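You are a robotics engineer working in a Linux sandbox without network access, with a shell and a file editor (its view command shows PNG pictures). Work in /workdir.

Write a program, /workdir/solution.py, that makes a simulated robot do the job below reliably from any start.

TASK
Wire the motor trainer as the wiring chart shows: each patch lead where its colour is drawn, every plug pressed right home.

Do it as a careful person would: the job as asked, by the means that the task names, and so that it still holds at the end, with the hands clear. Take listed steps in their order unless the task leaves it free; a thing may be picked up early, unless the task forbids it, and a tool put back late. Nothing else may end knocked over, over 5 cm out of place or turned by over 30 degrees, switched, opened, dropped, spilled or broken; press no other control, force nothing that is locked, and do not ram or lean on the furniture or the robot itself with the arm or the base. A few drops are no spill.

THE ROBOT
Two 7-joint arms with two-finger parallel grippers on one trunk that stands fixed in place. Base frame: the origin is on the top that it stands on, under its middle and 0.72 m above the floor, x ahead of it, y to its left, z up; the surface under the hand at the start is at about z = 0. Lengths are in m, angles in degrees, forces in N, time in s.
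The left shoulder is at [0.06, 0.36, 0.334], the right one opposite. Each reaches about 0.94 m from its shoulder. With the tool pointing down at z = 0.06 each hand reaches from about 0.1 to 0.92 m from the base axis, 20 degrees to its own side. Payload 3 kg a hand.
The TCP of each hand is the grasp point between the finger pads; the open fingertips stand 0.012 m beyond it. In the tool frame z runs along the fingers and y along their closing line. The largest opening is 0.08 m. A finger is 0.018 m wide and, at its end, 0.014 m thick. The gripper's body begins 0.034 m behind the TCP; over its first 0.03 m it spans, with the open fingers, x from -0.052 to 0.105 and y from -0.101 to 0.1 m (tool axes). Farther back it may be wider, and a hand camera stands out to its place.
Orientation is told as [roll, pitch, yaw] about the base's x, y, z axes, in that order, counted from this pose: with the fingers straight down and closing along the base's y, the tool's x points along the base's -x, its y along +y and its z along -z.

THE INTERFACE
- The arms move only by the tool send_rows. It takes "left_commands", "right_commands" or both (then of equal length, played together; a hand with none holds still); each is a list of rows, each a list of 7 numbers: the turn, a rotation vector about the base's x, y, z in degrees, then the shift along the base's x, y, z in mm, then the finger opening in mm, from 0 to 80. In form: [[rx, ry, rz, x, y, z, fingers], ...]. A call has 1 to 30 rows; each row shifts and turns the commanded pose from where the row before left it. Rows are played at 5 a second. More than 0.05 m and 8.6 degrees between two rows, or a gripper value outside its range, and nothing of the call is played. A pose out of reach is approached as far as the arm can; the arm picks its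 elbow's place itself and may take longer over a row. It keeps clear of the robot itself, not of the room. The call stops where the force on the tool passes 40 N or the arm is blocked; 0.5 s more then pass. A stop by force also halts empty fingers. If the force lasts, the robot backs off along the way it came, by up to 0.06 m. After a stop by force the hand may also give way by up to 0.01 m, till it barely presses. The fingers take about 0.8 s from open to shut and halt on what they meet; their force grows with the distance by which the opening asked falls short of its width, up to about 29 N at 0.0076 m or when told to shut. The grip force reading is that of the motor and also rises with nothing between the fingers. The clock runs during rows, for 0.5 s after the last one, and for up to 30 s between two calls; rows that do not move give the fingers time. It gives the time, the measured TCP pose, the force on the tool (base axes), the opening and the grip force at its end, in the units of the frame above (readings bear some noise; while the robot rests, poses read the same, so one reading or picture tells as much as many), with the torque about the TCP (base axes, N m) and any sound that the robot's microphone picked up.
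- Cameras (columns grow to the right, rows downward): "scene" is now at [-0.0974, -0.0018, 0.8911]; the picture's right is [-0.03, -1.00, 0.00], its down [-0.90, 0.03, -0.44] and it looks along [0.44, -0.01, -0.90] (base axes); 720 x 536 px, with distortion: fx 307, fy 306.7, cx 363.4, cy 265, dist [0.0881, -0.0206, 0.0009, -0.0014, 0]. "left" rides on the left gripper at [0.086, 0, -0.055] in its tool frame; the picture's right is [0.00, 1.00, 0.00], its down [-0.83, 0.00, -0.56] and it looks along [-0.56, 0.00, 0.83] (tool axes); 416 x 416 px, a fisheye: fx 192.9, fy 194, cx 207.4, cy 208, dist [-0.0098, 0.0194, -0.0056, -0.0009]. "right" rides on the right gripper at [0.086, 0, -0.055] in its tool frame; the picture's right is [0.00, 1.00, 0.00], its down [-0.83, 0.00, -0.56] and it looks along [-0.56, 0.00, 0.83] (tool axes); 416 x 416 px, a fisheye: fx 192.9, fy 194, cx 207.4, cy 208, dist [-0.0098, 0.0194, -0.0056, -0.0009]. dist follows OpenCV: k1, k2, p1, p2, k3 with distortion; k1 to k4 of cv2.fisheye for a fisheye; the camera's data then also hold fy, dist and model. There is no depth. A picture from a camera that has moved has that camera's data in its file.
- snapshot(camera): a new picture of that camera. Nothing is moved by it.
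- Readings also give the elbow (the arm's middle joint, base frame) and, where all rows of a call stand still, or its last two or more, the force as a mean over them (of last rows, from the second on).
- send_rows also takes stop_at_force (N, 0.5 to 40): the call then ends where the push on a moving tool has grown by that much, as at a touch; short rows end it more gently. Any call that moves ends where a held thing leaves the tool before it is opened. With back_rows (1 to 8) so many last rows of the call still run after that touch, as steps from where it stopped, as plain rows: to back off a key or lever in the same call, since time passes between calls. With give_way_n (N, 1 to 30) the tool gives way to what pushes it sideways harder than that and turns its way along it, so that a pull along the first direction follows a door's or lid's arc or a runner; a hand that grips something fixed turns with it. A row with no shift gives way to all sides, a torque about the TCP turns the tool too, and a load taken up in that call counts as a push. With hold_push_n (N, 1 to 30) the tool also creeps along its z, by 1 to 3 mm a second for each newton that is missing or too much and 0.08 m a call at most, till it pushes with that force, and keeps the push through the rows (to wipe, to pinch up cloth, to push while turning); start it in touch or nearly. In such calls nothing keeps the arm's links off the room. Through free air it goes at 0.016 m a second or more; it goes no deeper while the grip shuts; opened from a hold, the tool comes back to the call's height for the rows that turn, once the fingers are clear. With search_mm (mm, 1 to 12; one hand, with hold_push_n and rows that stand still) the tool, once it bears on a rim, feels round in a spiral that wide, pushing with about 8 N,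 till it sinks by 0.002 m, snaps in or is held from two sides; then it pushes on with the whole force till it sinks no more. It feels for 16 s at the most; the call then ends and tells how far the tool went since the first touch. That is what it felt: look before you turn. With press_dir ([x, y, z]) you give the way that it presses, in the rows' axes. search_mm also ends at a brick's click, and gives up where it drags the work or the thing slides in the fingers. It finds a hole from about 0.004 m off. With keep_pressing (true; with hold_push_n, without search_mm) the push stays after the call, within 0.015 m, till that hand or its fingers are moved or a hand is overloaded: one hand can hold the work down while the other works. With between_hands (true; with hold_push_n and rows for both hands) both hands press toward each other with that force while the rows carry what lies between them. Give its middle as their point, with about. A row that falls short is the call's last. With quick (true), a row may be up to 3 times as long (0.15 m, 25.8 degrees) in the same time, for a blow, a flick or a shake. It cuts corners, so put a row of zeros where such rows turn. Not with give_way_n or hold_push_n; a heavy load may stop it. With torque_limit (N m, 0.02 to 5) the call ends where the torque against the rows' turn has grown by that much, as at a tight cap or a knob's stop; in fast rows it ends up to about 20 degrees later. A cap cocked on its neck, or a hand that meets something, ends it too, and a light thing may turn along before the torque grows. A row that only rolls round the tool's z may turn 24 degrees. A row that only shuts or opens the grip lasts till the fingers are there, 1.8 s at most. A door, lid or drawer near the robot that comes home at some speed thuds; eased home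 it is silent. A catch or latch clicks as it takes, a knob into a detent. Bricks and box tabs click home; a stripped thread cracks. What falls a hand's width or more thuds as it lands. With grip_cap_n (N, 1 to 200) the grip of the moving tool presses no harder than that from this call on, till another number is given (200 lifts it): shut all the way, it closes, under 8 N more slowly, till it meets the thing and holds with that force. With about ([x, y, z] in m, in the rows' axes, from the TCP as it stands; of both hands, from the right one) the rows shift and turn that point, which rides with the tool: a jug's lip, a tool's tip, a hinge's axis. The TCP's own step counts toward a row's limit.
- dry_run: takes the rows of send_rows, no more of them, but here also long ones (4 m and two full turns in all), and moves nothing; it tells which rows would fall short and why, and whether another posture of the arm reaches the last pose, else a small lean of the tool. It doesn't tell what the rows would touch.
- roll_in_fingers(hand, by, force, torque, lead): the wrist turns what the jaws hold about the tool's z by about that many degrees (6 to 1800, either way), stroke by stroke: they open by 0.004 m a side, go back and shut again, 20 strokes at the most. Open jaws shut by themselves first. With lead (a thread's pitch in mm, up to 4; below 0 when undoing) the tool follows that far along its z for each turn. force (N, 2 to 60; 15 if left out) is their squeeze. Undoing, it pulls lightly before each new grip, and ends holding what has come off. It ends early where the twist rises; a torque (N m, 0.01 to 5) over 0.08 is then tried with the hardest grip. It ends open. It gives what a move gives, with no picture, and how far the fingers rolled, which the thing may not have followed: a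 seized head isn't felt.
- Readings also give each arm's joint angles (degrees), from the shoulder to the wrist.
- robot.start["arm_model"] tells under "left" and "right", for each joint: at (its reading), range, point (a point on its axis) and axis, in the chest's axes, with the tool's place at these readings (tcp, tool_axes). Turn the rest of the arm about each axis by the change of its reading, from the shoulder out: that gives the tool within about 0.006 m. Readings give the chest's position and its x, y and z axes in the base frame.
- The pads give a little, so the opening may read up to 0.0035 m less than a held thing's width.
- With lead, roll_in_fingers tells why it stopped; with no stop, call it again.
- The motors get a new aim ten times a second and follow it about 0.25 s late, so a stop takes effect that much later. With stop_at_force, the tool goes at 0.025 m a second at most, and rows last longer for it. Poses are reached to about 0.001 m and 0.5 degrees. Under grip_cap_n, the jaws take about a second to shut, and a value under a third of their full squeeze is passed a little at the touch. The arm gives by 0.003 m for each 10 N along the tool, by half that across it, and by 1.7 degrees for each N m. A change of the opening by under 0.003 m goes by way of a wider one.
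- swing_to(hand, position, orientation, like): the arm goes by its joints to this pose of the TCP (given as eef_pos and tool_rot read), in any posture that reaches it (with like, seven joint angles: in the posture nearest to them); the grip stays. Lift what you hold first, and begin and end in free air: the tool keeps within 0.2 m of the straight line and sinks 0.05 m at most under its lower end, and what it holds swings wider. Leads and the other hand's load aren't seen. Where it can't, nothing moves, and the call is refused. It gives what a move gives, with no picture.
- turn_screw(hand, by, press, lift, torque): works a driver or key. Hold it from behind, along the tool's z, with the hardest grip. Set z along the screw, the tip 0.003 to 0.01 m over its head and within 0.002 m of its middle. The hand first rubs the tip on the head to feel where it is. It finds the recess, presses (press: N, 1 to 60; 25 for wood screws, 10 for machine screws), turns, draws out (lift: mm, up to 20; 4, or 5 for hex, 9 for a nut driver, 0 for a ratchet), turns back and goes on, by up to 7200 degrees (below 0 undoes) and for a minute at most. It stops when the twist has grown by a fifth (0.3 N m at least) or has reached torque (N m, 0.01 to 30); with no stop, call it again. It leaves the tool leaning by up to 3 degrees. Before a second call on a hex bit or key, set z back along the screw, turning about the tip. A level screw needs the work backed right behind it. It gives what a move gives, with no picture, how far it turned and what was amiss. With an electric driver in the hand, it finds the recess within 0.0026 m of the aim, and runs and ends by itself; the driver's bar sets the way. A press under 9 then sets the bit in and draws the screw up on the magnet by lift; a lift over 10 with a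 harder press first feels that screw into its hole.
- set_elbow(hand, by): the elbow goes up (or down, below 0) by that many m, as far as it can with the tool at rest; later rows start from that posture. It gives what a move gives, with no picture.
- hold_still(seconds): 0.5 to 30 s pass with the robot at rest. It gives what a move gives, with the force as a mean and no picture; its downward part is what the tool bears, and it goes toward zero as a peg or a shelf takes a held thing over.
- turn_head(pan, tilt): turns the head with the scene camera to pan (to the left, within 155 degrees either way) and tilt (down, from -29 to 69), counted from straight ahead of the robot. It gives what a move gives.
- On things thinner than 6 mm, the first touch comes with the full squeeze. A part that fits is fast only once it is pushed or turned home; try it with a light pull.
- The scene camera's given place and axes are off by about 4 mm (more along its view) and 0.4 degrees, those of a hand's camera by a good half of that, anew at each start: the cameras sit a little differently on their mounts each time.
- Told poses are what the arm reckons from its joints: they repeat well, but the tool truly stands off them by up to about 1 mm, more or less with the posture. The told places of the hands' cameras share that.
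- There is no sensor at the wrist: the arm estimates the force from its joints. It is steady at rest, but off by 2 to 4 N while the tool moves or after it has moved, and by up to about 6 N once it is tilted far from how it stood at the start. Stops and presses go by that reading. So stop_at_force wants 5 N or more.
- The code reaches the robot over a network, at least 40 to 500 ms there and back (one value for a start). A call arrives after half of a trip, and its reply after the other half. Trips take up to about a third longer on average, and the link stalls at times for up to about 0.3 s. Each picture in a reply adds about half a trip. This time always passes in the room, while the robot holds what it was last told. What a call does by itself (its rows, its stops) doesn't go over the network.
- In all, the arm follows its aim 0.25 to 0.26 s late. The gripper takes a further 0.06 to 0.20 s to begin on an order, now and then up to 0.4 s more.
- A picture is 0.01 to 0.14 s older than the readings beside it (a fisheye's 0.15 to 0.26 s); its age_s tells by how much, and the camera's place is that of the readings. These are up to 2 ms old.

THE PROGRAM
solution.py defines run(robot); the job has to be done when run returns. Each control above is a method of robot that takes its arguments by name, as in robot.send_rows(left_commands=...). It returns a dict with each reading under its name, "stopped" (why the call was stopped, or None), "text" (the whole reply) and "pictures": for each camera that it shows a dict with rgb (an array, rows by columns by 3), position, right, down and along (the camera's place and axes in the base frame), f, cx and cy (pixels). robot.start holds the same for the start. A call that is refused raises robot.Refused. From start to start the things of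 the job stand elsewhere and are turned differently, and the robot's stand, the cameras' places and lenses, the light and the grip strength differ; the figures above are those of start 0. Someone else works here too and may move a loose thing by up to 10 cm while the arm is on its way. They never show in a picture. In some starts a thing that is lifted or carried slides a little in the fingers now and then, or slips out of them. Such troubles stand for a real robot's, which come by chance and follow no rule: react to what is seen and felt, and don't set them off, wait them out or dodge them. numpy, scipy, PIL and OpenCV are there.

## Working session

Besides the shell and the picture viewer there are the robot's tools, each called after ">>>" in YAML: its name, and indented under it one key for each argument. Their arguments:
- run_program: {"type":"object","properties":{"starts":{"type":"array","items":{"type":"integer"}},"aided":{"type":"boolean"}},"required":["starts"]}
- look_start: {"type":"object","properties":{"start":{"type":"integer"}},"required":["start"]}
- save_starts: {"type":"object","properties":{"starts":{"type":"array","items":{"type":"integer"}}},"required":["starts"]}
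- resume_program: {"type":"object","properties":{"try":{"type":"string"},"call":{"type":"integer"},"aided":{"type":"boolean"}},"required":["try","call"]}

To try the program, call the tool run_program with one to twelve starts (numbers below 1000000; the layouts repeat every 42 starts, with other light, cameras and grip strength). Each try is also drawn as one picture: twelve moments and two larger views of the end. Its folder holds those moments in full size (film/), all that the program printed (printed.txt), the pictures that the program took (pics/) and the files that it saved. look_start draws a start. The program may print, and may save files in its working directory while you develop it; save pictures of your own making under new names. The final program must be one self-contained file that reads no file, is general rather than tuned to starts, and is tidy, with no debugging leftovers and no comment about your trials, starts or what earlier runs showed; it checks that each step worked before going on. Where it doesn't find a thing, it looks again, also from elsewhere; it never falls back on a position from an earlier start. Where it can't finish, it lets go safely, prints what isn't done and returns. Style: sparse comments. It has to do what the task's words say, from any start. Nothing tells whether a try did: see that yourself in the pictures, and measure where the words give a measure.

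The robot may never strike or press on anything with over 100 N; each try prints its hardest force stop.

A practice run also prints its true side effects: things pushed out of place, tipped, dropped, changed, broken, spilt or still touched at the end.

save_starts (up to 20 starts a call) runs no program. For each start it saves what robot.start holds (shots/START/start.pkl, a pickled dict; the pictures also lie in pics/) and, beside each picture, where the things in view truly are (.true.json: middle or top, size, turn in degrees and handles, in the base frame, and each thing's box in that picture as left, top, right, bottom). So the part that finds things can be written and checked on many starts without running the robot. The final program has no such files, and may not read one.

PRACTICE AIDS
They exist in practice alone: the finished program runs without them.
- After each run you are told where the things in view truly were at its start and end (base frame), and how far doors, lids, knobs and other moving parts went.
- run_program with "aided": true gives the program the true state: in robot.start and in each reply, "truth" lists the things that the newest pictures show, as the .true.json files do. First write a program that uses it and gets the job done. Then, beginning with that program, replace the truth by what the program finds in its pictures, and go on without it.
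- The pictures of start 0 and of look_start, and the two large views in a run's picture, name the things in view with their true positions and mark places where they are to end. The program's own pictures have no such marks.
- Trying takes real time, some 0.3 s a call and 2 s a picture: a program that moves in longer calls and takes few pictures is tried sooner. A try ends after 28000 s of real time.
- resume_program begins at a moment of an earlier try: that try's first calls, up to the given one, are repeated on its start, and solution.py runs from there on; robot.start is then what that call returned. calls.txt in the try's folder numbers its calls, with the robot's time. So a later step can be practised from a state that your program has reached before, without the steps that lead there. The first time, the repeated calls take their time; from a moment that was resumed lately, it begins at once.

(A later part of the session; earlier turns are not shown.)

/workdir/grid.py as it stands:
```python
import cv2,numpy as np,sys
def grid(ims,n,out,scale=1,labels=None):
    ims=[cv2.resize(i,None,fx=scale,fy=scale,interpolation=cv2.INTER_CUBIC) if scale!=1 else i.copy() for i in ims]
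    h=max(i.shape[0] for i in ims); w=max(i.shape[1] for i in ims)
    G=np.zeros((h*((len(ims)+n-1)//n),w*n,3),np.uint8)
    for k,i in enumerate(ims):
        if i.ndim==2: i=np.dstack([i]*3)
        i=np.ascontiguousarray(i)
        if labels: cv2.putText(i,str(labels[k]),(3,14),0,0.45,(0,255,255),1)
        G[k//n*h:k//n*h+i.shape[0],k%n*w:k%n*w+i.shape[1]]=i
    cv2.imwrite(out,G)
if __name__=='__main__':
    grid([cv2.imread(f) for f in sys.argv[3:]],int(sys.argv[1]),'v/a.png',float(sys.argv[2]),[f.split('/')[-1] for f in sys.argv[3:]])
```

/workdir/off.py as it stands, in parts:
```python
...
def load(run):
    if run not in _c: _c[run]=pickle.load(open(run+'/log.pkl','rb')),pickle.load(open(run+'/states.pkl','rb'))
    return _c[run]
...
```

View /workdir/v/m0.png

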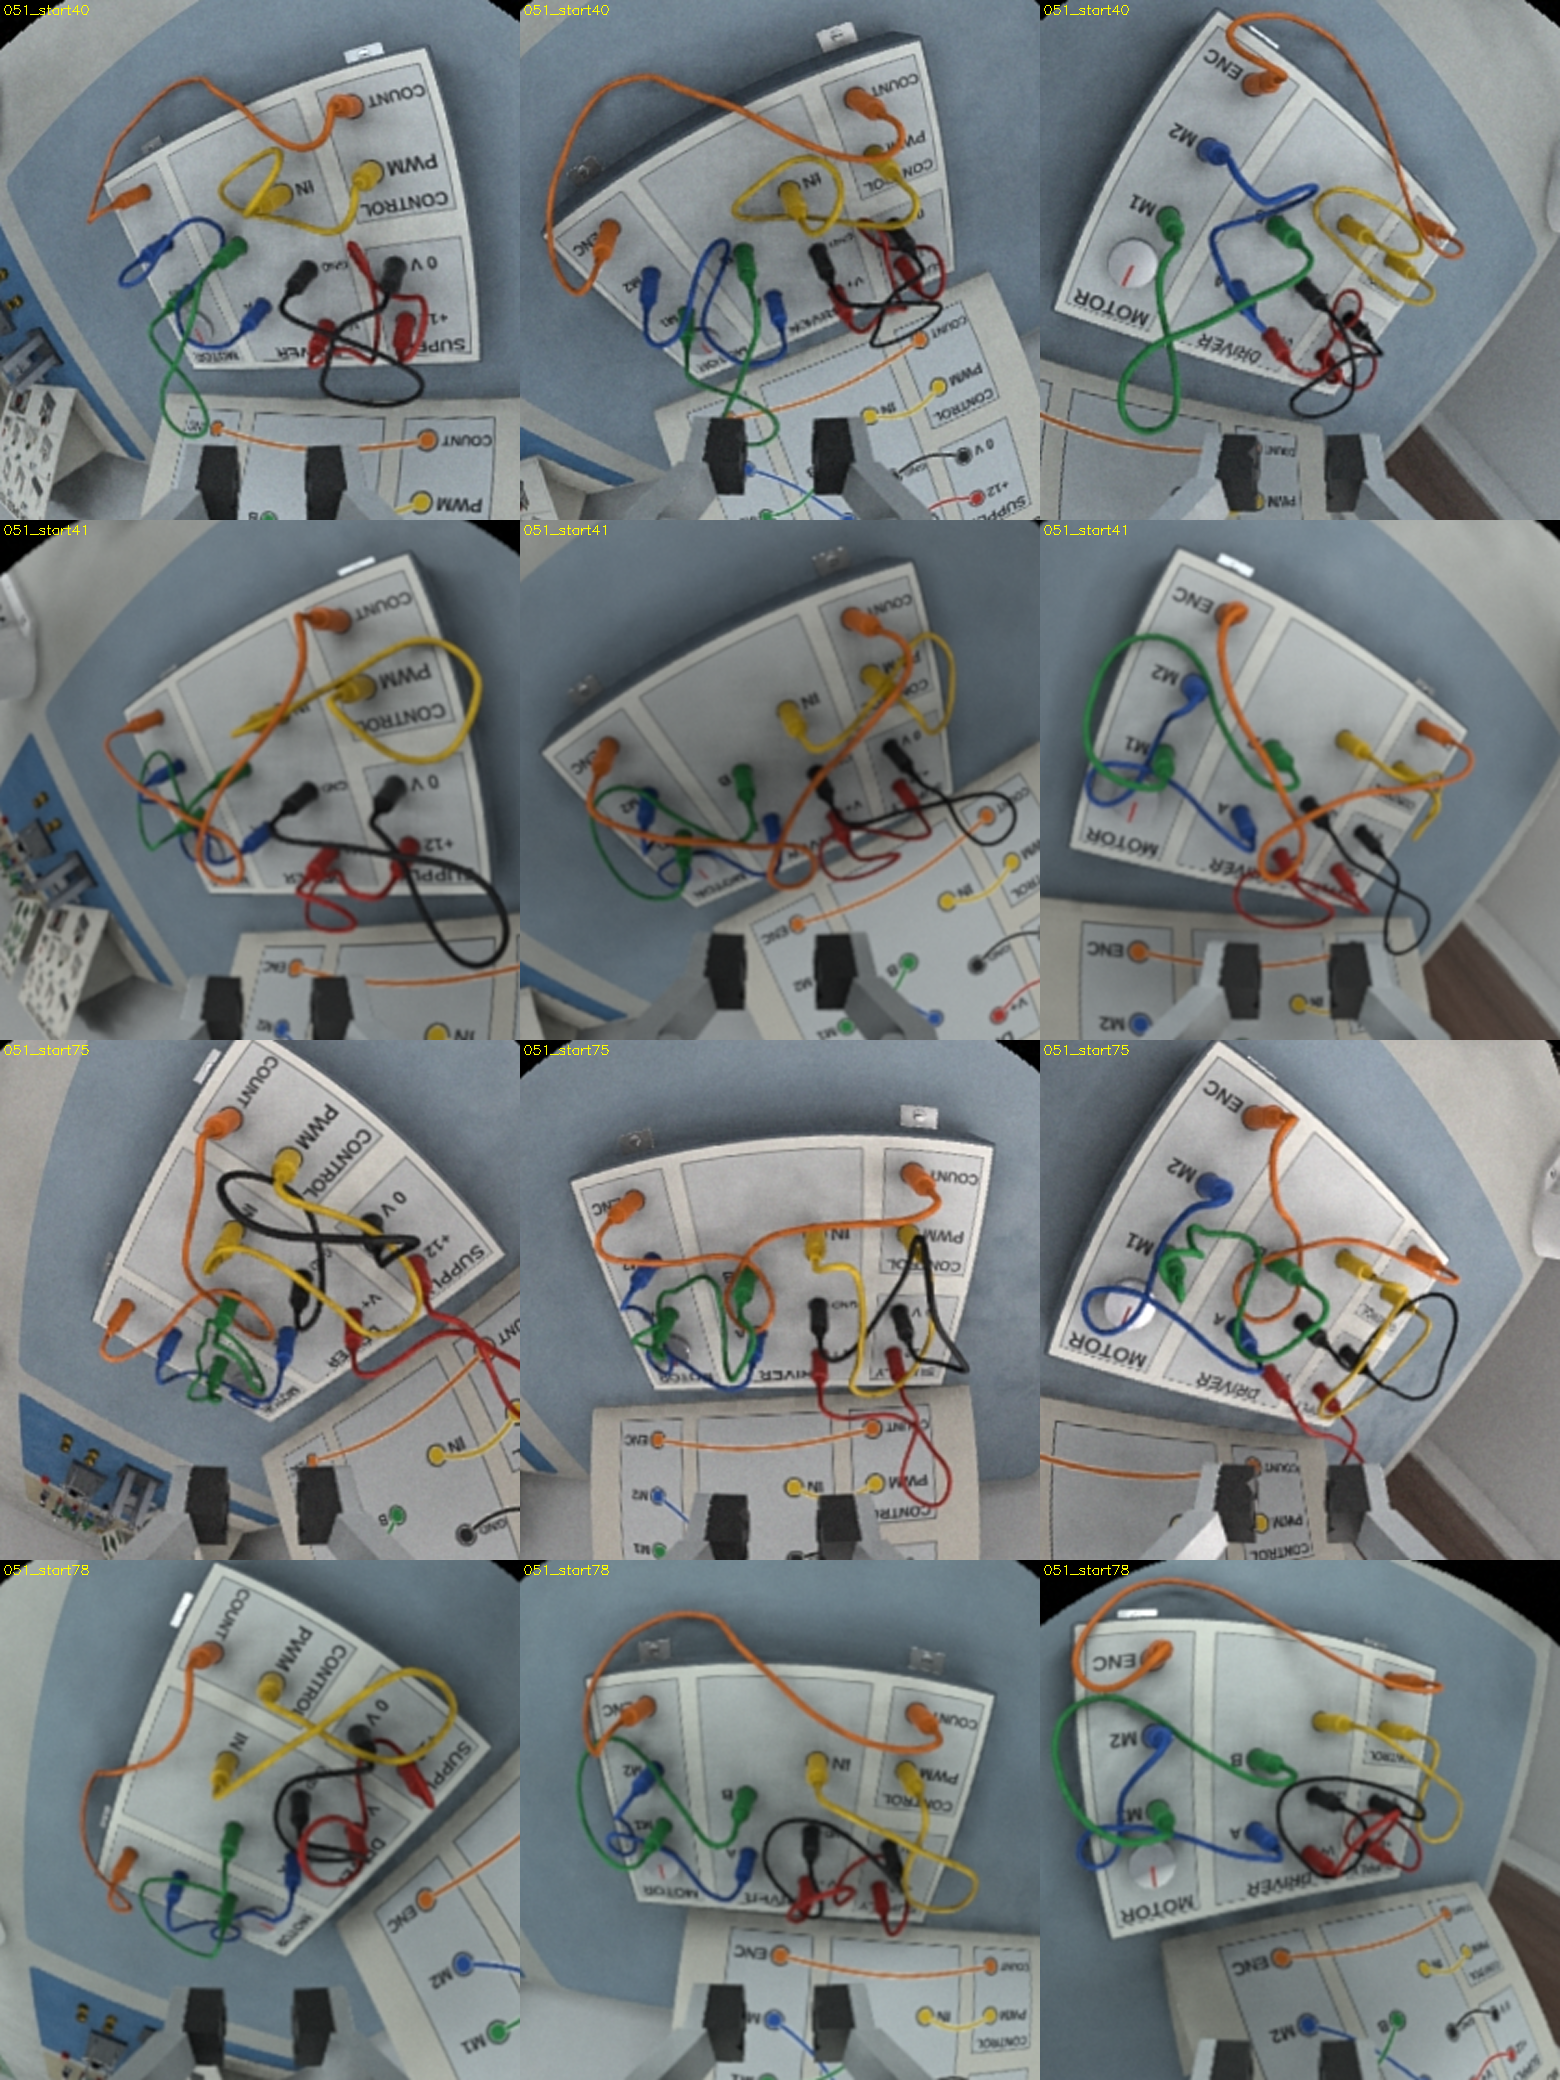

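View /workdir/v/m1.png

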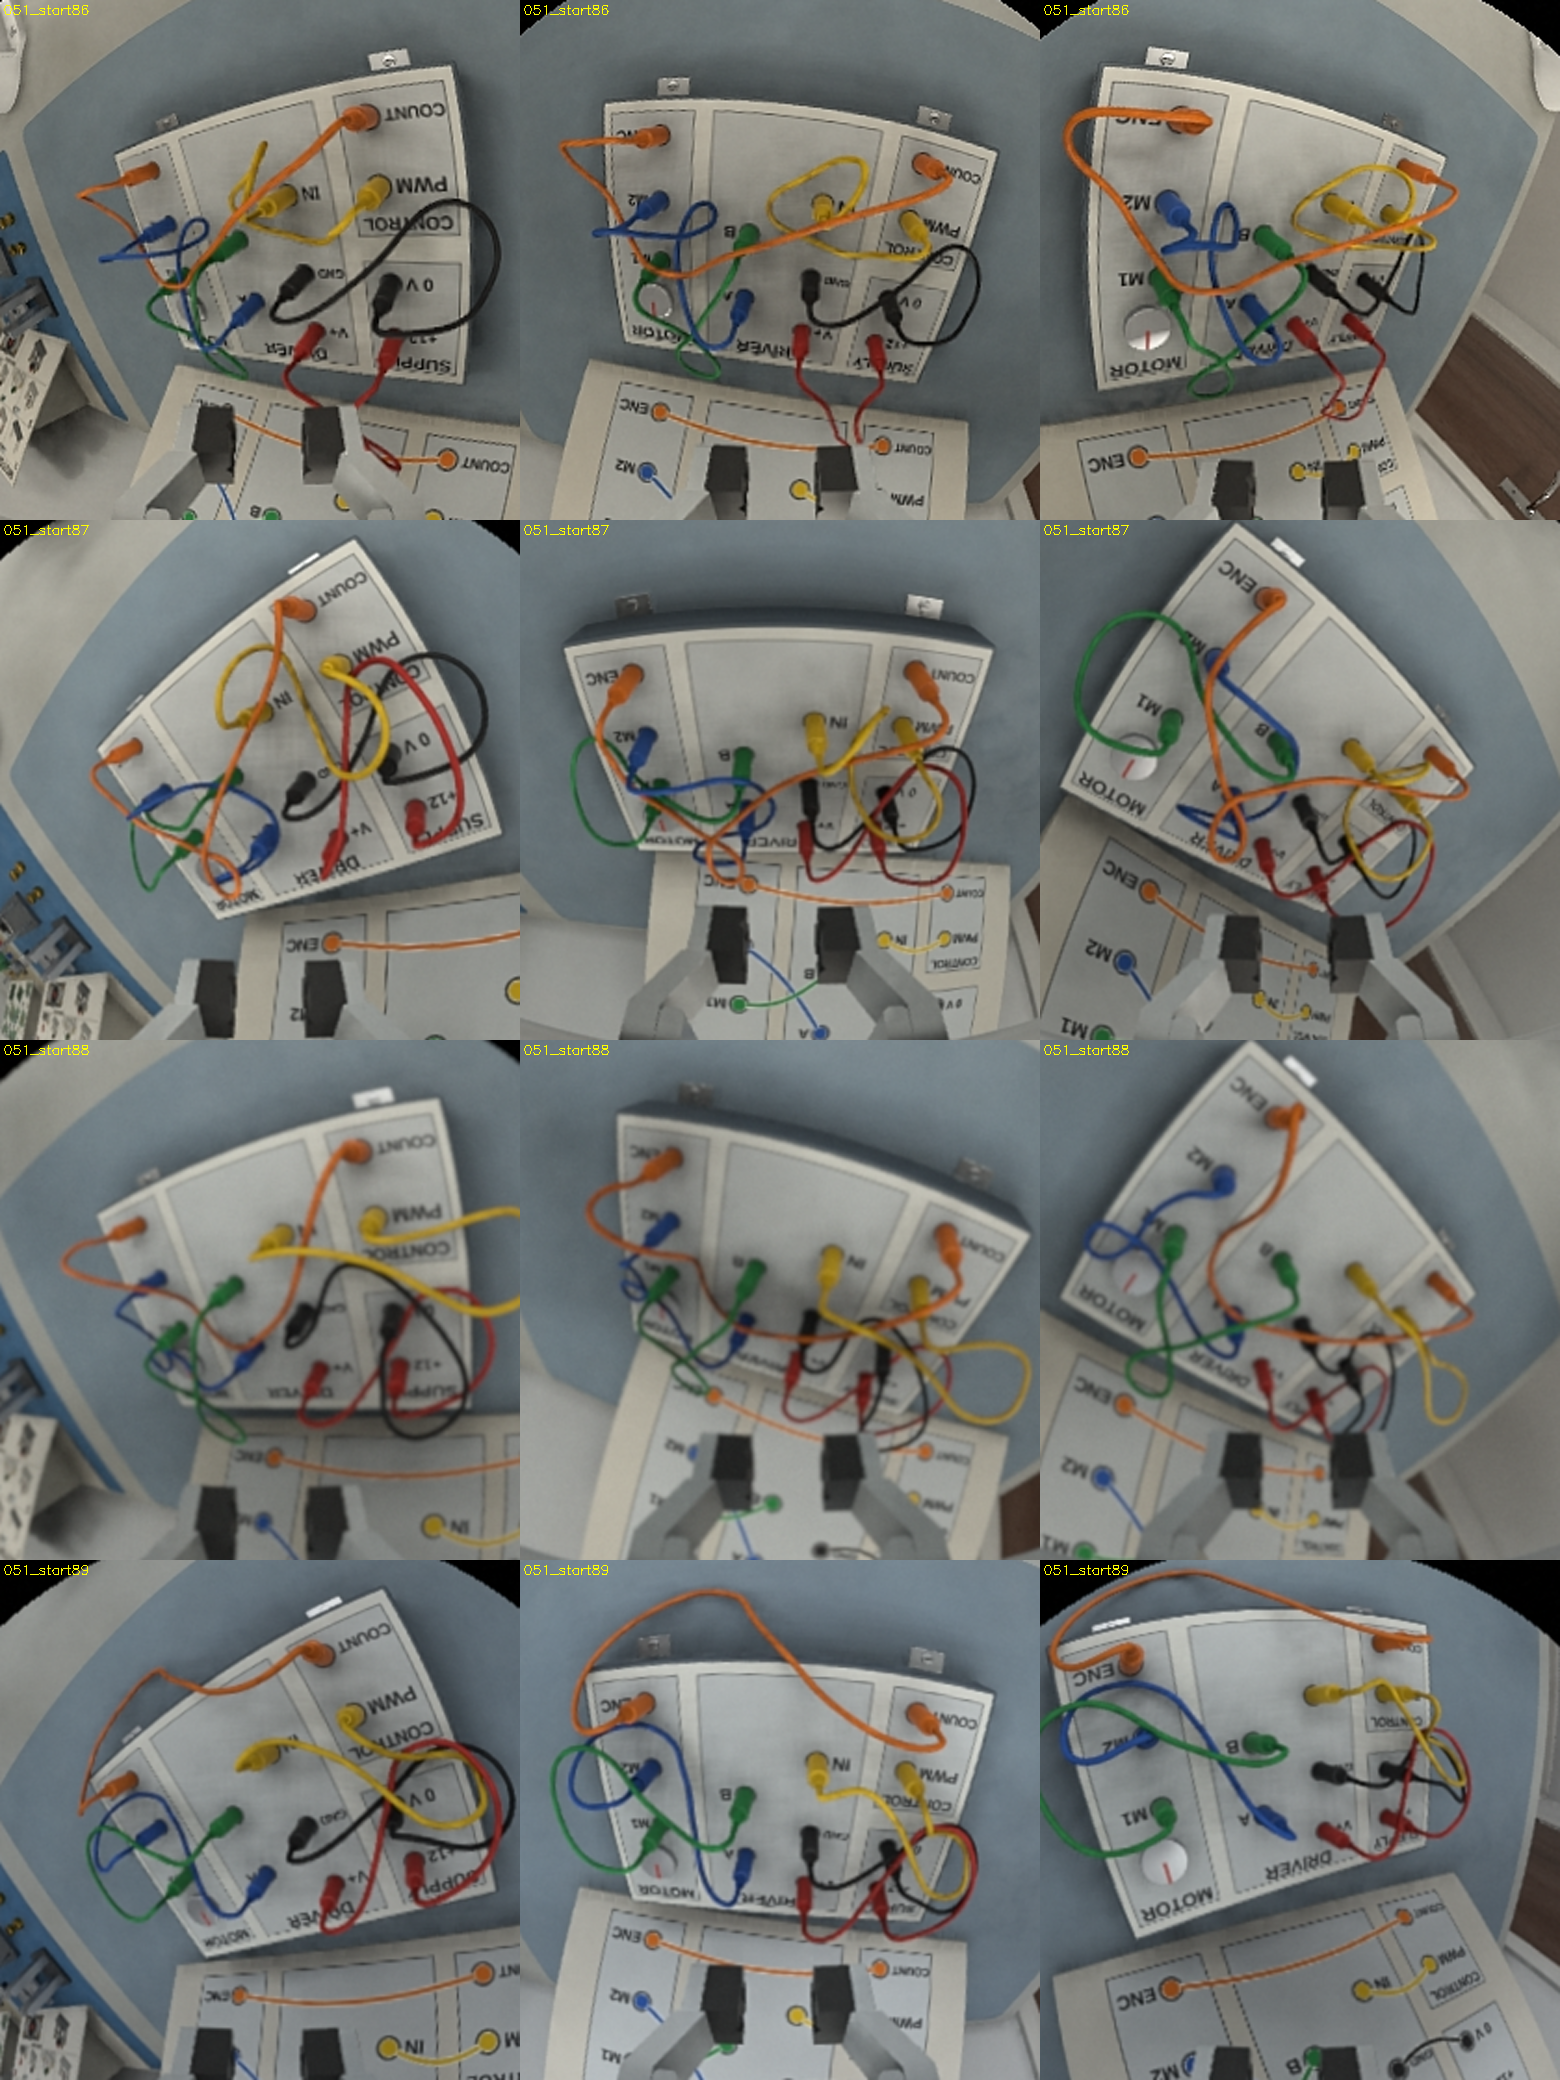

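View /workdir/v/m2.png

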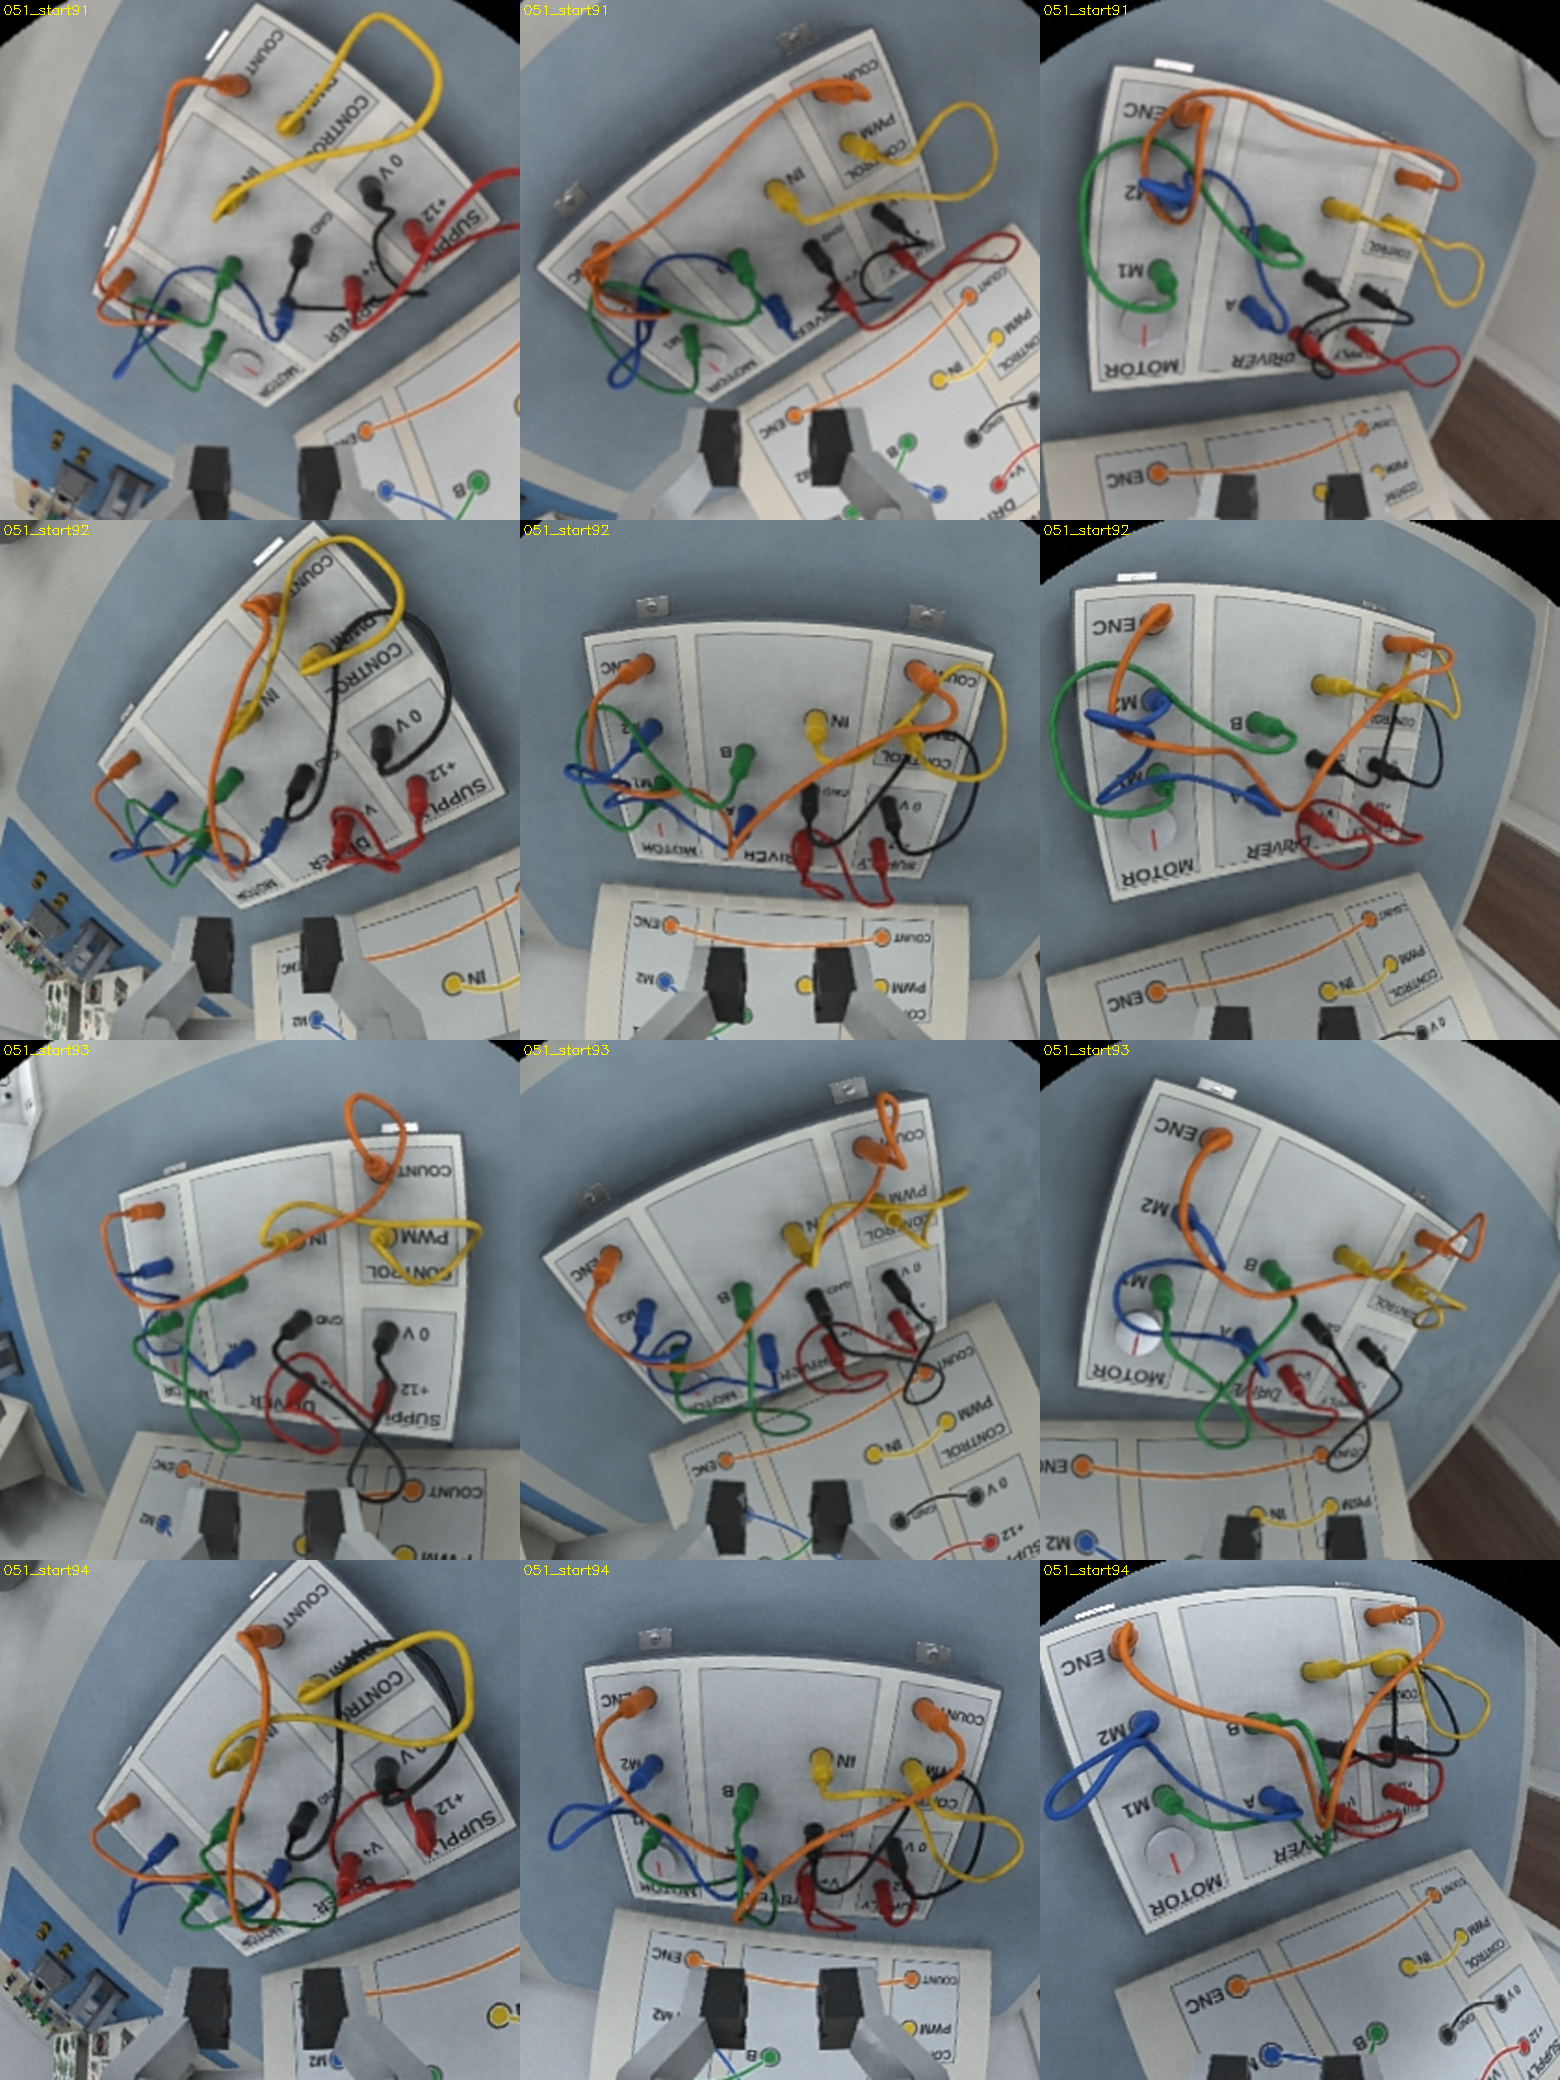

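```bash
cd /workdir && md5sum solution.py final_copy.py runs/051_start40/solution.py; cp solution.py final_051.py; for d in runs/051_*; do echo $d $(tail -1 $d/calls.txt); done
cat > probe.py <<'E'
def run(robot):
    seen = {}
    def take(r):
        for t in r.get("truth") or []:
            if "banana" in str(t.get("name")):
                m = t.get("middle") or t.get("top")
                seen[(t["name"].split()[0], round(m[0], 3), round(m[1], 3))] = m[2]
    take(robot.snapshot(camera="scene"))
    for p in ([0.36, -0.05, 0.32], [0.37, 0.05, 0.3], [0.30, 0.0, 0.3]):
        if len(seen) >= 12:
            break
        robot.swing_to(hand="right", position=p, orientation=[0, 0, 0])
        robot.hold_still(seconds=0.5)
        take(robot.snapshot(camera="right"))
    print(len(seen), sorted(seen.items()))
E
cp probe.py solution.py
```

```text
301a6532e272996587432067d992f41a  solution.py
301a6532e272996587432067d992f41a  final_copy.py
301a6532e272996587432067d992f41a  runs/051_start40/solution.py
runs/051_start40 793 1390.6 s swing_to
runs/051_start41 858 1532.6 s swing_to
runs/051_start75 1210 2433.8 s swing_to
runs/051_start78 801 1753.1 s swing_to
runs/051_start86 787 1693.3 s swing_to
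runs/051_start87 820 1559.7 s swing_to
runs/051_start88 721 1507.3 s swing_to
runs/051_start89 706 1223.0 s swing_to
runs/051_start91 764 1367.0 s swing_to
runs/051_start92 755 1420.1 s swing_to
runs/051_start93 1016 1844.7 s swing_to
runs/051_start94 765 1456.7 s swing_to
```

>>> resume_program:
  try: "runs/051_start88"
  call: 721
  aided: true

```text
start 88: the program crashed; ended at 1508 s after 1 calls; force stops 0; side effects: none; picture: runs/052_start88/film.png
truly, at the start (base frame, m): red patch lead middle [0.307, 0.208, 0.003]; red banana plug middle [0.213, 0.202, 0.006], turned -77.0 degrees; red banana plug middle [0.22, 0.173, 0.006], turned -77.0 degrees; black patch lead middle [0.465, 0.241, 0.003]; black banana plug middle [0.411, 0.27, 0.006], turned -119.0 degrees; black banana plug middle [0.396, 0.244, 0.006], turned -119.0 degrees; yellow patch lead middle [0.368, 0.399, 0.003]; yellow banana plug middle [0.276, 0.385, 0.006], turned -72.0 degrees; yellow banana plug middle [0.285, 0.356, 0.006], turned -72.0 degrees; blue patch lead middle [0.368, -0.162, 0.003]; blue banana plug middle [0.279, -0.137, 0.006], turned -96.0 degrees; blue banana plug middle [0.275, -0.167, 0.006], turned -96.0 degrees; green patch lead middle [0.451, -0.237, 0.003]; green banana plug middle [0.369, -0.192, 0.006], turned -109.0 degrees; green banana plug middle [0.359, -0.22, 0.006], turned -109.0 degrees; orange patch lead middle [0.27, -0.158, 0.004]
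truly, at the end (base frame, m): red patch lead middle [0.41, 0.107, 0.064]; red banana plug middle [0.425, 0.042, 0.045], turned -105.0 degrees; red banana plug middle [0.425, 0.098, 0.045], turned 15.0 degrees; black patch lead middle [0.388, 0.098, 0.078]; black banana plug middle [0.381, 0.042, 0.045], turned -60.0 degrees; black banana plug middle [0.387, 0.098, 0.045], turned -75.0 degrees; yellow patch lead middle [0.337, 0.117, 0.086]; yellow banana plug middle [0.329, 0.042, 0.045], turned -79.0 degrees; yellow banana plug middle [0.329, 0.098, 0.045], turned 0.0 degrees; blue patch lead middle [0.389, -0.068, 0.06]; blue banana plug middle [0.403, -0.002, 0.045], turned -135.0 degrees; green patch lead middle [0.414, -0.033, 0.078]; green banana plug middle [0.381, -0.064, 0.045], turned -89.0 degrees; orange patch lead middle [0.34, 0.001, 0.074]; orange banana plug middle [0.293, -0.064, 0.045], turned -165.0 degrees; test motor middle [0.445, -0.875, 0.059], turned 0.0 degrees
Traceback (most recent call last):
  File "solution.py", line 8, in run
    take(robot.snapshot(camera="scene"))
    ~~~~^^^^^^^^^^^^^^^^^^^^^^^^^^^^^^^^
  File "solution.py", line 7, in take
    seen[(t["name"].split()[0], round(m[0], 3), round(m[1], 3))] = m[2]
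                                                                   ~^^^
TypeError: 'NoneType' object is not subscriptable
```

```bash
cd /workdir && f=$(ls shots/*/pics/*scene*.true.json | head -1); head -c 700 $f
```

```text
{"time_s": 0.0, "things": [{"name": "red patch lead", "centre": [0.308, 0.2, 0.004], "corners": [[0.235, 0.21, 0.006], [0.242, 0.181, 0.006], [0.368, 0.192, 0.002], [0.368, 0.214, 0.002]], "top_z": 0.006, "box": [287, 257, 302, 296]}, {"name": "red banana plug", "centre": [0.213, 0.205, 0.006], "size": [0.011, 0.011, 0.05], "yaw": -77.0, "tilt": 90, "foot_top_z": [0.0, 0.011], "box": [287, 296, 292, 313]}, {"name": "red banana plug", "centre": [0.22, 0.176, 0.006], "size": [0.011, 0.011, 0.05], "yaw": -77.0, "tilt": 90, "foot_top_z": [0.0, 0.011], "box": [296, 294, 302, 310]}, {"name": "black patch lead", "centre": [0.439, 0.251, 0.003], "corners": [[0.369, 0.261, 0.006], [0.371, 0.231, 0.00
```

```bash
cd /workdir && cat > probe.py <<'E'
def run(robot):
    seen = {}
    def take(r):
        truth = r.get("truth") or []
        for t in truth.get("things", []) if isinstance(truth, dict) else truth:
            if "banana" in str(t.get("name")):
                m = t["centre"]
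                seen[(t["name"].split()[0], round(m[0], 3), round(m[1], 3))] = (m[2], t.get("tilt"))
    take(robot.snapshot(camera="scene"))
    for p in ([0.36, -0.05, 0.32], [0.37, 0.05, 0.3], [0.30, 0.0, 0.3]):
        if len(seen) >= 12:
            break
        robot.swing_to(hand="right", position=p, orientation=[0, 0, 0])
        robot.hold_still(seconds=0.5)
        take(robot.snapshot(camera="right"))
    print(len(seen), "; ".join(f"{k[0]} {k[1]} {k[2]} {v}" for k, v in sorted(seen.items())))
E
cp probe.py solution.py
```

```text
(no output)
```

>>> resume_program:
  try: "runs/051_start88"
  call: 721
  aided: true

```text
start 88: the program ran to its end; ended at 1520 s after 10 calls; force stops 0; side effects: none; picture: runs/053_start88/film.png
truly, at the start (base frame, m): red patch lead middle [0.307, 0.208, 0.003]; red banana plug middle [0.213, 0.202, 0.006], turned -77.0 degrees; red banana plug middle [0.22, 0.173, 0.006], turned -77.0 degrees; black patch lead middle [0.465, 0.241, 0.003]; black banana plug middle [0.411, 0.27, 0.006], turned -119.0 degrees; black banana plug middle [0.396, 0.244, 0.006], turned -119.0 degrees; yellow patch lead middle [0.368, 0.399, 0.003]; yellow banana plug middle [0.276, 0.385, 0.006], turned -72.0 degrees; yellow banana plug middle [0.285, 0.356, 0.006], turned -72.0 degrees; blue patch lead middle [0.368, -0.162, 0.003]; blue banana plug middle [0.279, -0.137, 0.006], turned -96.0 degrees; blue banana plug middle [0.275, -0.167, 0.006], turned -96.0 degrees; green patch lead middle [0.451, -0.237, 0.003]; green banana plug middle [0.369, -0.192, 0.006], turned -109.0 degrees; green banana plug middle [0.359, -0.22, 0.006], turned -109.0 degrees; orange patch lead middle [0.27, -0.158, 0.004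]
truly, at the end (base frame, m): red patch lead middle [0.41, 0.107, 0.064]; red banana plug middle [0.425, 0.042, 0.045], turned -105.0 degrees; red banana plug middle [0.425, 0.098, 0.045], turned 15.0 degrees; black patch lead middle [0.388, 0.098, 0.078]; black banana plug middle [0.381, 0.042, 0.045], turned -60.0 degrees; black banana plug middle [0.387, 0.098, 0.045], turned -75.0 degrees; yellow patch lead middle [0.337, 0.117, 0.086]; yellow banana plug middle [0.329, 0.042, 0.045], turned -79.0 degrees; yellow banana plug middle [0.329, 0.098, 0.045], turned 0.0 degrees; blue patch lead middle [0.389, -0.068, 0.06]; blue banana plug middle [0.337, -0.064, 0.045], turned -179.0 degrees; blue banana plug middle [0.403, -0.002, 0.045], turned -135.0 degrees; green patch lead middle [0.414, -0.033, 0.078]; green banana plug middle [0.381, -0.064, 0.045], turned -89.0 degrees; green banana plug middle [0.355, -0.002, 0.045], turned -60.0 degrees; orange patch lead middle [0.34, 0.001, 0.074]
11 black 0.381 0.042 (0.045, 0); black 0.387 0.098 (0.045, 0); blue 0.337 -0.064 (0.045, 0); blue 0.403 -0.002 (0.045, 0); green 0.355 -0.002 (0.045, 0); green 0.381 -0.064 (0.045, 0); orange 0.293 -0.064 (0.045, 0); red 0.425 0.042 (0.045, 0); red 0.425 0.098 (0.045, 0); yellow 0.329 0.042 (0.045, 1); yellow 0.329 0.098 (0.045, 0)
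```

```bash
cd /workdir && cat > probe.py <<'E'
def run(robot):
    seen = {}
    def take(r):
        truth = r.get("truth") or []
        for t in truth.get("things", []) if isinstance(truth, dict) else truth:
            if "banana" in str(t.get("name")):
                m = t["centre"]
                seen[(t["name"].split()[0], round(m[0], 3), round(m[1], 3))] = m[2]
    take(robot.snapshot(camera="scene"))
    for hand, p, yaw in (("left", [0.31, 0.23, 0.2], 90), ("right", [0.31, -0.19, 0.2], -90),
                         ("left", [0.33, 0.27, 0.17], 70), ("right", [0.36, -0.12, 0.22], -60), ("left", [0.36, 0.2, 0.22], 0)):
        if len(seen) >= 12:
            break
        try:
            robot.swing_to(hand=hand, position=p, orientation=[0, 0, yaw])
        except robot.Refused as e:
            print(str(e)[:80])
        robot.hold_still(seconds=0.5)
        take(robot.snapshot(camera=hand))
    print(len(seen), "; ".join(f"{k[0]} {k[1]} {k[2]} {v}" for k, v in sorted(seen.items())))
E
cp probe.py solution.py
```

```text
(no output)
```

>>> resume_program:
  try: "runs/051_start88"
  call: 721
  aided: true

```text
start 88: the program ran to its end; ended at 1540 s after 16 calls; force stops 0; side effects: none; picture: runs/054_start88/film.png
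truly, at the start (base frame, m): red patch lead middle [0.307, 0.208, 0.003]; red banana plug middle [0.213, 0.202, 0.006], turned -77.0 degrees; red banana plug middle [0.22, 0.173, 0.006], turned -77.0 degrees; black patch lead middle [0.465, 0.241, 0.003]; black banana plug middle [0.411, 0.27, 0.006], turned -119.0 degrees; black banana plug middle [0.396, 0.244, 0.006], turned -119.0 degrees; yellow patch lead middle [0.368, 0.399, 0.003]; yellow banana plug middle [0.276, 0.385, 0.006], turned -72.0 degrees; yellow banana plug middle [0.285, 0.356, 0.006], turned -72.0 degrees; blue patch lead middle [0.368, -0.162, 0.003]; blue banana plug middle [0.279, -0.137, 0.006], turned -96.0 degrees; blue banana plug middle [0.275, -0.167, 0.006], turned -96.0 degrees; green patch lead middle [0.451, -0.237, 0.003]; green banana plug middle [0.369, -0.192, 0.006], turned -109.0 degrees; green banana plug middle [0.359, -0.22, 0.006], turned -109.0 degrees; orange patch lead middle [0.27, -0.158, 0.004]
truly, at the end (base frame, m): red patch lead middle [0.41, 0.107, 0.064]; red banana plug middle [0.425, 0.042, 0.045], turned -105.0 degrees; red banana plug middle [0.425, 0.098, 0.045], turned 15.0 degrees; black patch lead middle [0.388, 0.098, 0.078]; black banana plug middle [0.381, 0.042, 0.045], turned -60.0 degrees; black banana plug middle [0.387, 0.098, 0.045], turned -75.0 degrees; yellow patch lead middle [0.337, 0.117, 0.086]; yellow banana plug middle [0.329, 0.042, 0.045], turned -79.0 degrees; yellow banana plug middle [0.329, 0.098, 0.045], turned 0.0 degrees; blue patch lead middle [0.389, -0.068, 0.06]; blue banana plug middle [0.337, -0.064, 0.045], turned -179.0 degrees; blue banana plug middle [0.403, -0.002, 0.045], turned -135.0 degrees; green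 patch lead middle [0.414, -0.033, 0.078]; green banana plug middle [0.381, -0.064, 0.045], turned -89.0 degrees; green banana plug middle [0.355, -0.002, 0.045], turned -60.0 degrees; orange patch lead middle [0.34, 0.001, 0.074]
11 black 0.381 0.042 0.045; black 0.387 0.098 0.045; blue 0.337 -0.064 0.045; blue 0.403 -0.002 0.045; green 0.355 -0.002 0.045; green 0.381 -0.064 0.045; orange 0.293 -0.064 0.045; red 0.425 0.042 0.045; red 0.425 0.098 0.045; yellow 0.329 0.042 0.045; yellow 0.329 0.098 0.045
```

```bash
cd /workdir && ls runs/054_start88/pics; python3 grid.py 3 1 $(ls runs/054_start88/pics/*.png | grep -v scene | tail -6); for f in runs/054_start88/pics/*.true.json; do python3 -c "
import json,sys
d=json.load(open('$f')); print('$f'[-24:],[(t['name'][:9],t.get('centre')) for t in d['things'] if 'orange' in t['name']],len(d['things']),[k for k in d if k!='things'])"; done
```

```text
787_scene.json
787_scene.png
790_left.json
790_left.png
793_right.json
793_right.png
796_left.json
796_left.png
799_right.json
799_right.png
802_left.json
802_left.pngTraceback (most recent call last):
  File "<string>", line 3, in <module>
    d=json.load(open('runs/054_start88/pics/*.true.json')); print('runs/054_start88/pics/*.true.json'[-24:],[(t['name'][:9],t.get('centre')) for t in d['things'] if 'orange' in t['name']],len(d['things']),[k for k in d if k!='things'])
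                ~~~~^^^^^^^^^^^^^^^^^^^^^^^^^^^^^^^^^^^^^
FileNotFoundError: [Errno 2] No such file or directory: 'runs/054_start88/pics/*.true.json'
```

View /workdir/v/a.png

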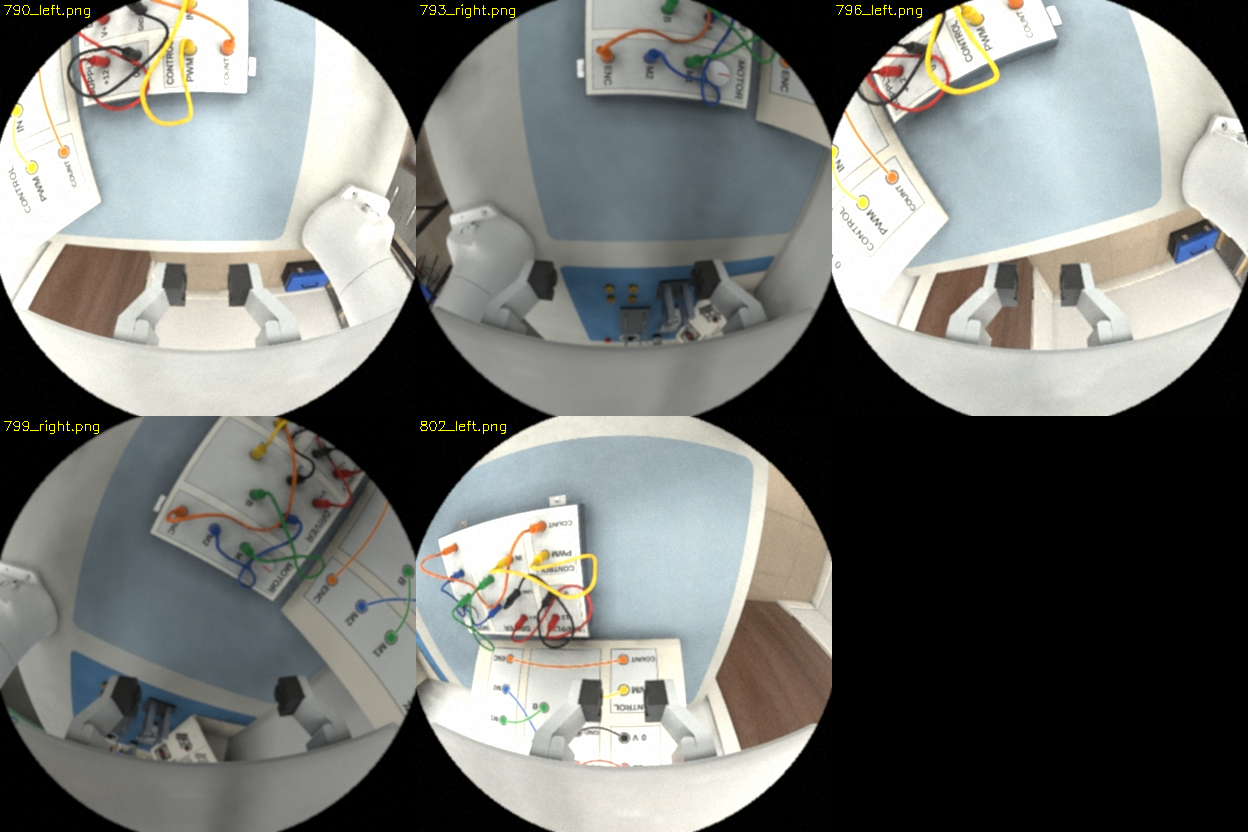

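```bash
cd /workdir && cat > solution.py <<'E'
def run(robot):
    for p, yaw in (([0.31, 0.23, 0.2], 90), ([0.27, 0.15, 0.17], 60), ([0.36, 0.2, 0.22], 0)):
        robot.swing_to(hand="left", position=p, orientation=[0, 0, yaw])
        robot.hold_still(seconds=0.5)
        truth = robot.snapshot(camera="left")["truth"]
        print(type(truth), list(truth)[:3] if isinstance(truth, dict) else len(truth))
        for t in truth["things"] if isinstance(truth, dict) else truth:
            print(t["name"], t.get("centre"), t.get("top_z"), t.get("corners") if "orange" in t["name"] else "")
E
```

```text
(no output)
```

>>> resume_program:
  try: "runs/051_start88"
  call: 721
  aided: true

```text
start 88: the program ran to its end; ended at 1522 s after 9 calls; force stops 0; side effects: none; picture: runs/055_start88/film.png
truly, at the start (base frame, m): red patch lead middle [0.307, 0.208, 0.003]; red banana plug middle [0.213, 0.202, 0.006], turned -77.0 degrees; red banana plug middle [0.22, 0.173, 0.006], turned -77.0 degrees; black patch lead middle [0.465, 0.241, 0.003]; black banana plug middle [0.411, 0.27, 0.006], turned -119.0 degrees; black banana plug middle [0.396, 0.244, 0.006], turned -119.0 degrees; yellow patch lead middle [0.368, 0.399, 0.003]; yellow banana plug middle [0.276, 0.385, 0.006], turned -72.0 degrees; yellow banana plug middle [0.285, 0.356, 0.006], turned -72.0 degrees; blue patch lead middle [0.368, -0.162, 0.003]; blue banana plug middle [0.279, -0.137, 0.006], turned -96.0 degrees; blue banana plug middle [0.275, -0.167, 0.006], turned -96.0 degrees; green patch lead middle [0.451, -0.237, 0.003]; green banana plug middle [0.369, -0.192, 0.006], turned -109.0 degrees; green banana plug middle [0.359, -0.22, 0.006], turned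 -109.0 degrees; orange patch lead middle [0.27, -0.158, 0.004]
truly, at the end (base frame, m): red patch lead middle [0.41, 0.107, 0.064]; red banana plug middle [0.425, 0.042, 0.045], turned -105.0 degrees; red banana plug middle [0.425, 0.098, 0.045], turned 15.0 degrees; black patch lead middle [0.388, 0.098, 0.078]; black banana plug middle [0.381, 0.042, 0.045], turned -60.0 degrees; black banana plug middle [0.387, 0.098, 0.045], turned -75.0 degrees; yellow patch lead middle [0.337, 0.117, 0.086]; yellow banana plug middle [0.329, 0.042, 0.045], turned -79.0 degrees; yellow banana plug middle [0.329, 0.098, 0.045], turned 0.0 degrees; blue patch lead middle [0.389, -0.068, 0.06]; blue banana plug middle [0.337, -0.064, 0.045], turned -179.0 degrees; blue banana plug middle [0.403, -0.002, 0.045], turned -135.0 degrees; green patch lead middle [0.414, -0.033, 0.078]; green banana plug middle [0.381, -0.064, 0.045], turned -89.0 degrees; green banana plug middle [0.355, -0.002, 0.045], turned -60.0 degrees; orange patch lead middle [0.34, 0.001, 0.074]
patch lead [0.41, 0.107, 0.064] 0.089 
red banana plug [0.425, 0.042, 0.045] None 
red banana plug [0.425, 0.098, 0.045] None 
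black patch lead [0.388, 0.098, 0.078] 0.095 
black banana plug [0.381, 0.042, 0.045] None 
black banana plug [0.387, 0.098, 0.045] None 
yellow patch lead [0.337, 0.117, 0.086] 0.1 
yellow banana plug [0.329, 0.042, 0.045] None 
yellow banana plug [0.329, 0.098, 0.045] None 
blue patch lead [0.389, -0.068, 0.06] 0.086 
blue banana plug [0.337, -0.064, 0.045] None 
blue banana plug [0.403, -0.002, 0.045] None 
green patch lead [0.414, -0.033, 0.078] 0.09 
green banana plug [0.381, -0.064, 0.045] None 
orange patch lead [0.34, 0.001, 0.074] 0.109 [[0.291, 0.098, 0.085], [0.291, -0.071, 0.1], [0.39, -0.031, 0.04], [0.363, 0.047, 0.074]]
orange banana plug [0.293, -0.064, 0.045] None None
<class 'list'> 16
red patch lead [0.41, 0.107, 0.064] 0.089 
red banana plug [0.425, 0.042, 0.045] None 
red banana plug [0.425, 0.098, 0.045] None 
black patch lead [0.388, 0.098, 0.078] 0.095 
black banana plug [0.381, 0.042, 0.045] None 
black banana plug [0.387, 0.098, 0.045] None 
yellow patch lead [0.337, 0.117, 0.086] 0.1 
yellow banana plug [0.329, 0.042, 0.045] None 
yellow banana plug [0.329, 0.098, 0.045] None 
blue patch lead [0.389, -0.068, 0.06] 0.086 
blue banana plug [0.337, -0.064, 0.045] None 
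blue banana plug [0.403, -0.002, 0.045] None 
green patch lead [0.414, -0.033, 0.078] 0.09 
green banana plug [0.381, -0.064, 0.045] None 
green banana plug [0.355, -0.002, 0.045] None 
orange patch lead [0.34, 0.001, 0.074] 0.109 [[0.291, 0.098, 0.085], [0.291, -0.071, 0.1], [0.39, -0.031, 0.04], [0.363, 0.047, 0.074]]
<class 'list'> 16
red patch lead [0.41, 0.107, 0.064] 0.089 
red banana plug [0.425, 0.042, 0.045] None 
red banana plug [0.425, 0.098, 0.045] None 
black patch lead [0.388, 0.098, 0.078] 0.095 
black banana plug [0.381, 0.042, 0.045] None 
black banana plug [0.387, 0.098, 0.045] None 
yellow patch lead [0.337, 0.117, 0.086] 0.1 
yellow banana plug [0.329, 0.042, 0.045] None 
yellow banana plug [0.329, 0.098, 0.045] None 
blue patch lead [0.389, -0.068, 0.06] 0.086 
blue banana plug [0.337, -0.064, 0.045] None 
blue banana plug [0.403, -0.002, 0.045] None 
green patch lead [0.414, -0.033, 0.078] 0.09 
green banana plug [0.381, -0.064, 0.045] None 
green banana plug [0.355, -0.002, 0.045] None 
orange patch lead [0.34, 0.001, 0.074] 0.109 [[0.291, 0.098, 0.085], [0.291, -0.071, 0.1], [0.39, -0.031, 0.04], [0.363, 0.047, 0.074]]
```

```bash
cd /workdir && cat > probe.py <<'E'
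def run(robot):
    seen = {}
    def take(r):
        for t in r["truth"]:
            if "banana" in t["name"]:
                m = t["centre"]
                seen[(t["name"].split()[0], round(m[0], 3), round(m[1], 3))] = m[2]
    take(robot.snapshot(camera="scene"))
    robot.turn_head(pan=140, tilt=0)
    for c in ("scene", "left", "right"):
        take(robot.snapshot(camera=c))
    for hand, p, yaw in (("left", [0.31, 0.23, 0.2], 90), ("left", [0.31, 0.5, 0.25], 90), ("right", [0.31, -0.19, 0.2], -90),
                         ("right", [0.36, -0.12, 0.22], -60), ("left", [0.36, 0.2, 0.22], 0)):
        if len(seen) >= 12:
            break
        robot.swing_to(hand=hand, position=p, orientation=[0, 0, yaw])
        robot.hold_still(seconds=0.5)
        take(robot.snapshot(camera=hand))
    print(len(seen), "; ".join(f"{k[0]} {k[1]} {k[2]} {v}" for k, v in sorted(seen.items())))
E
cp probe.py solution.py
```

```text
(no output)
```

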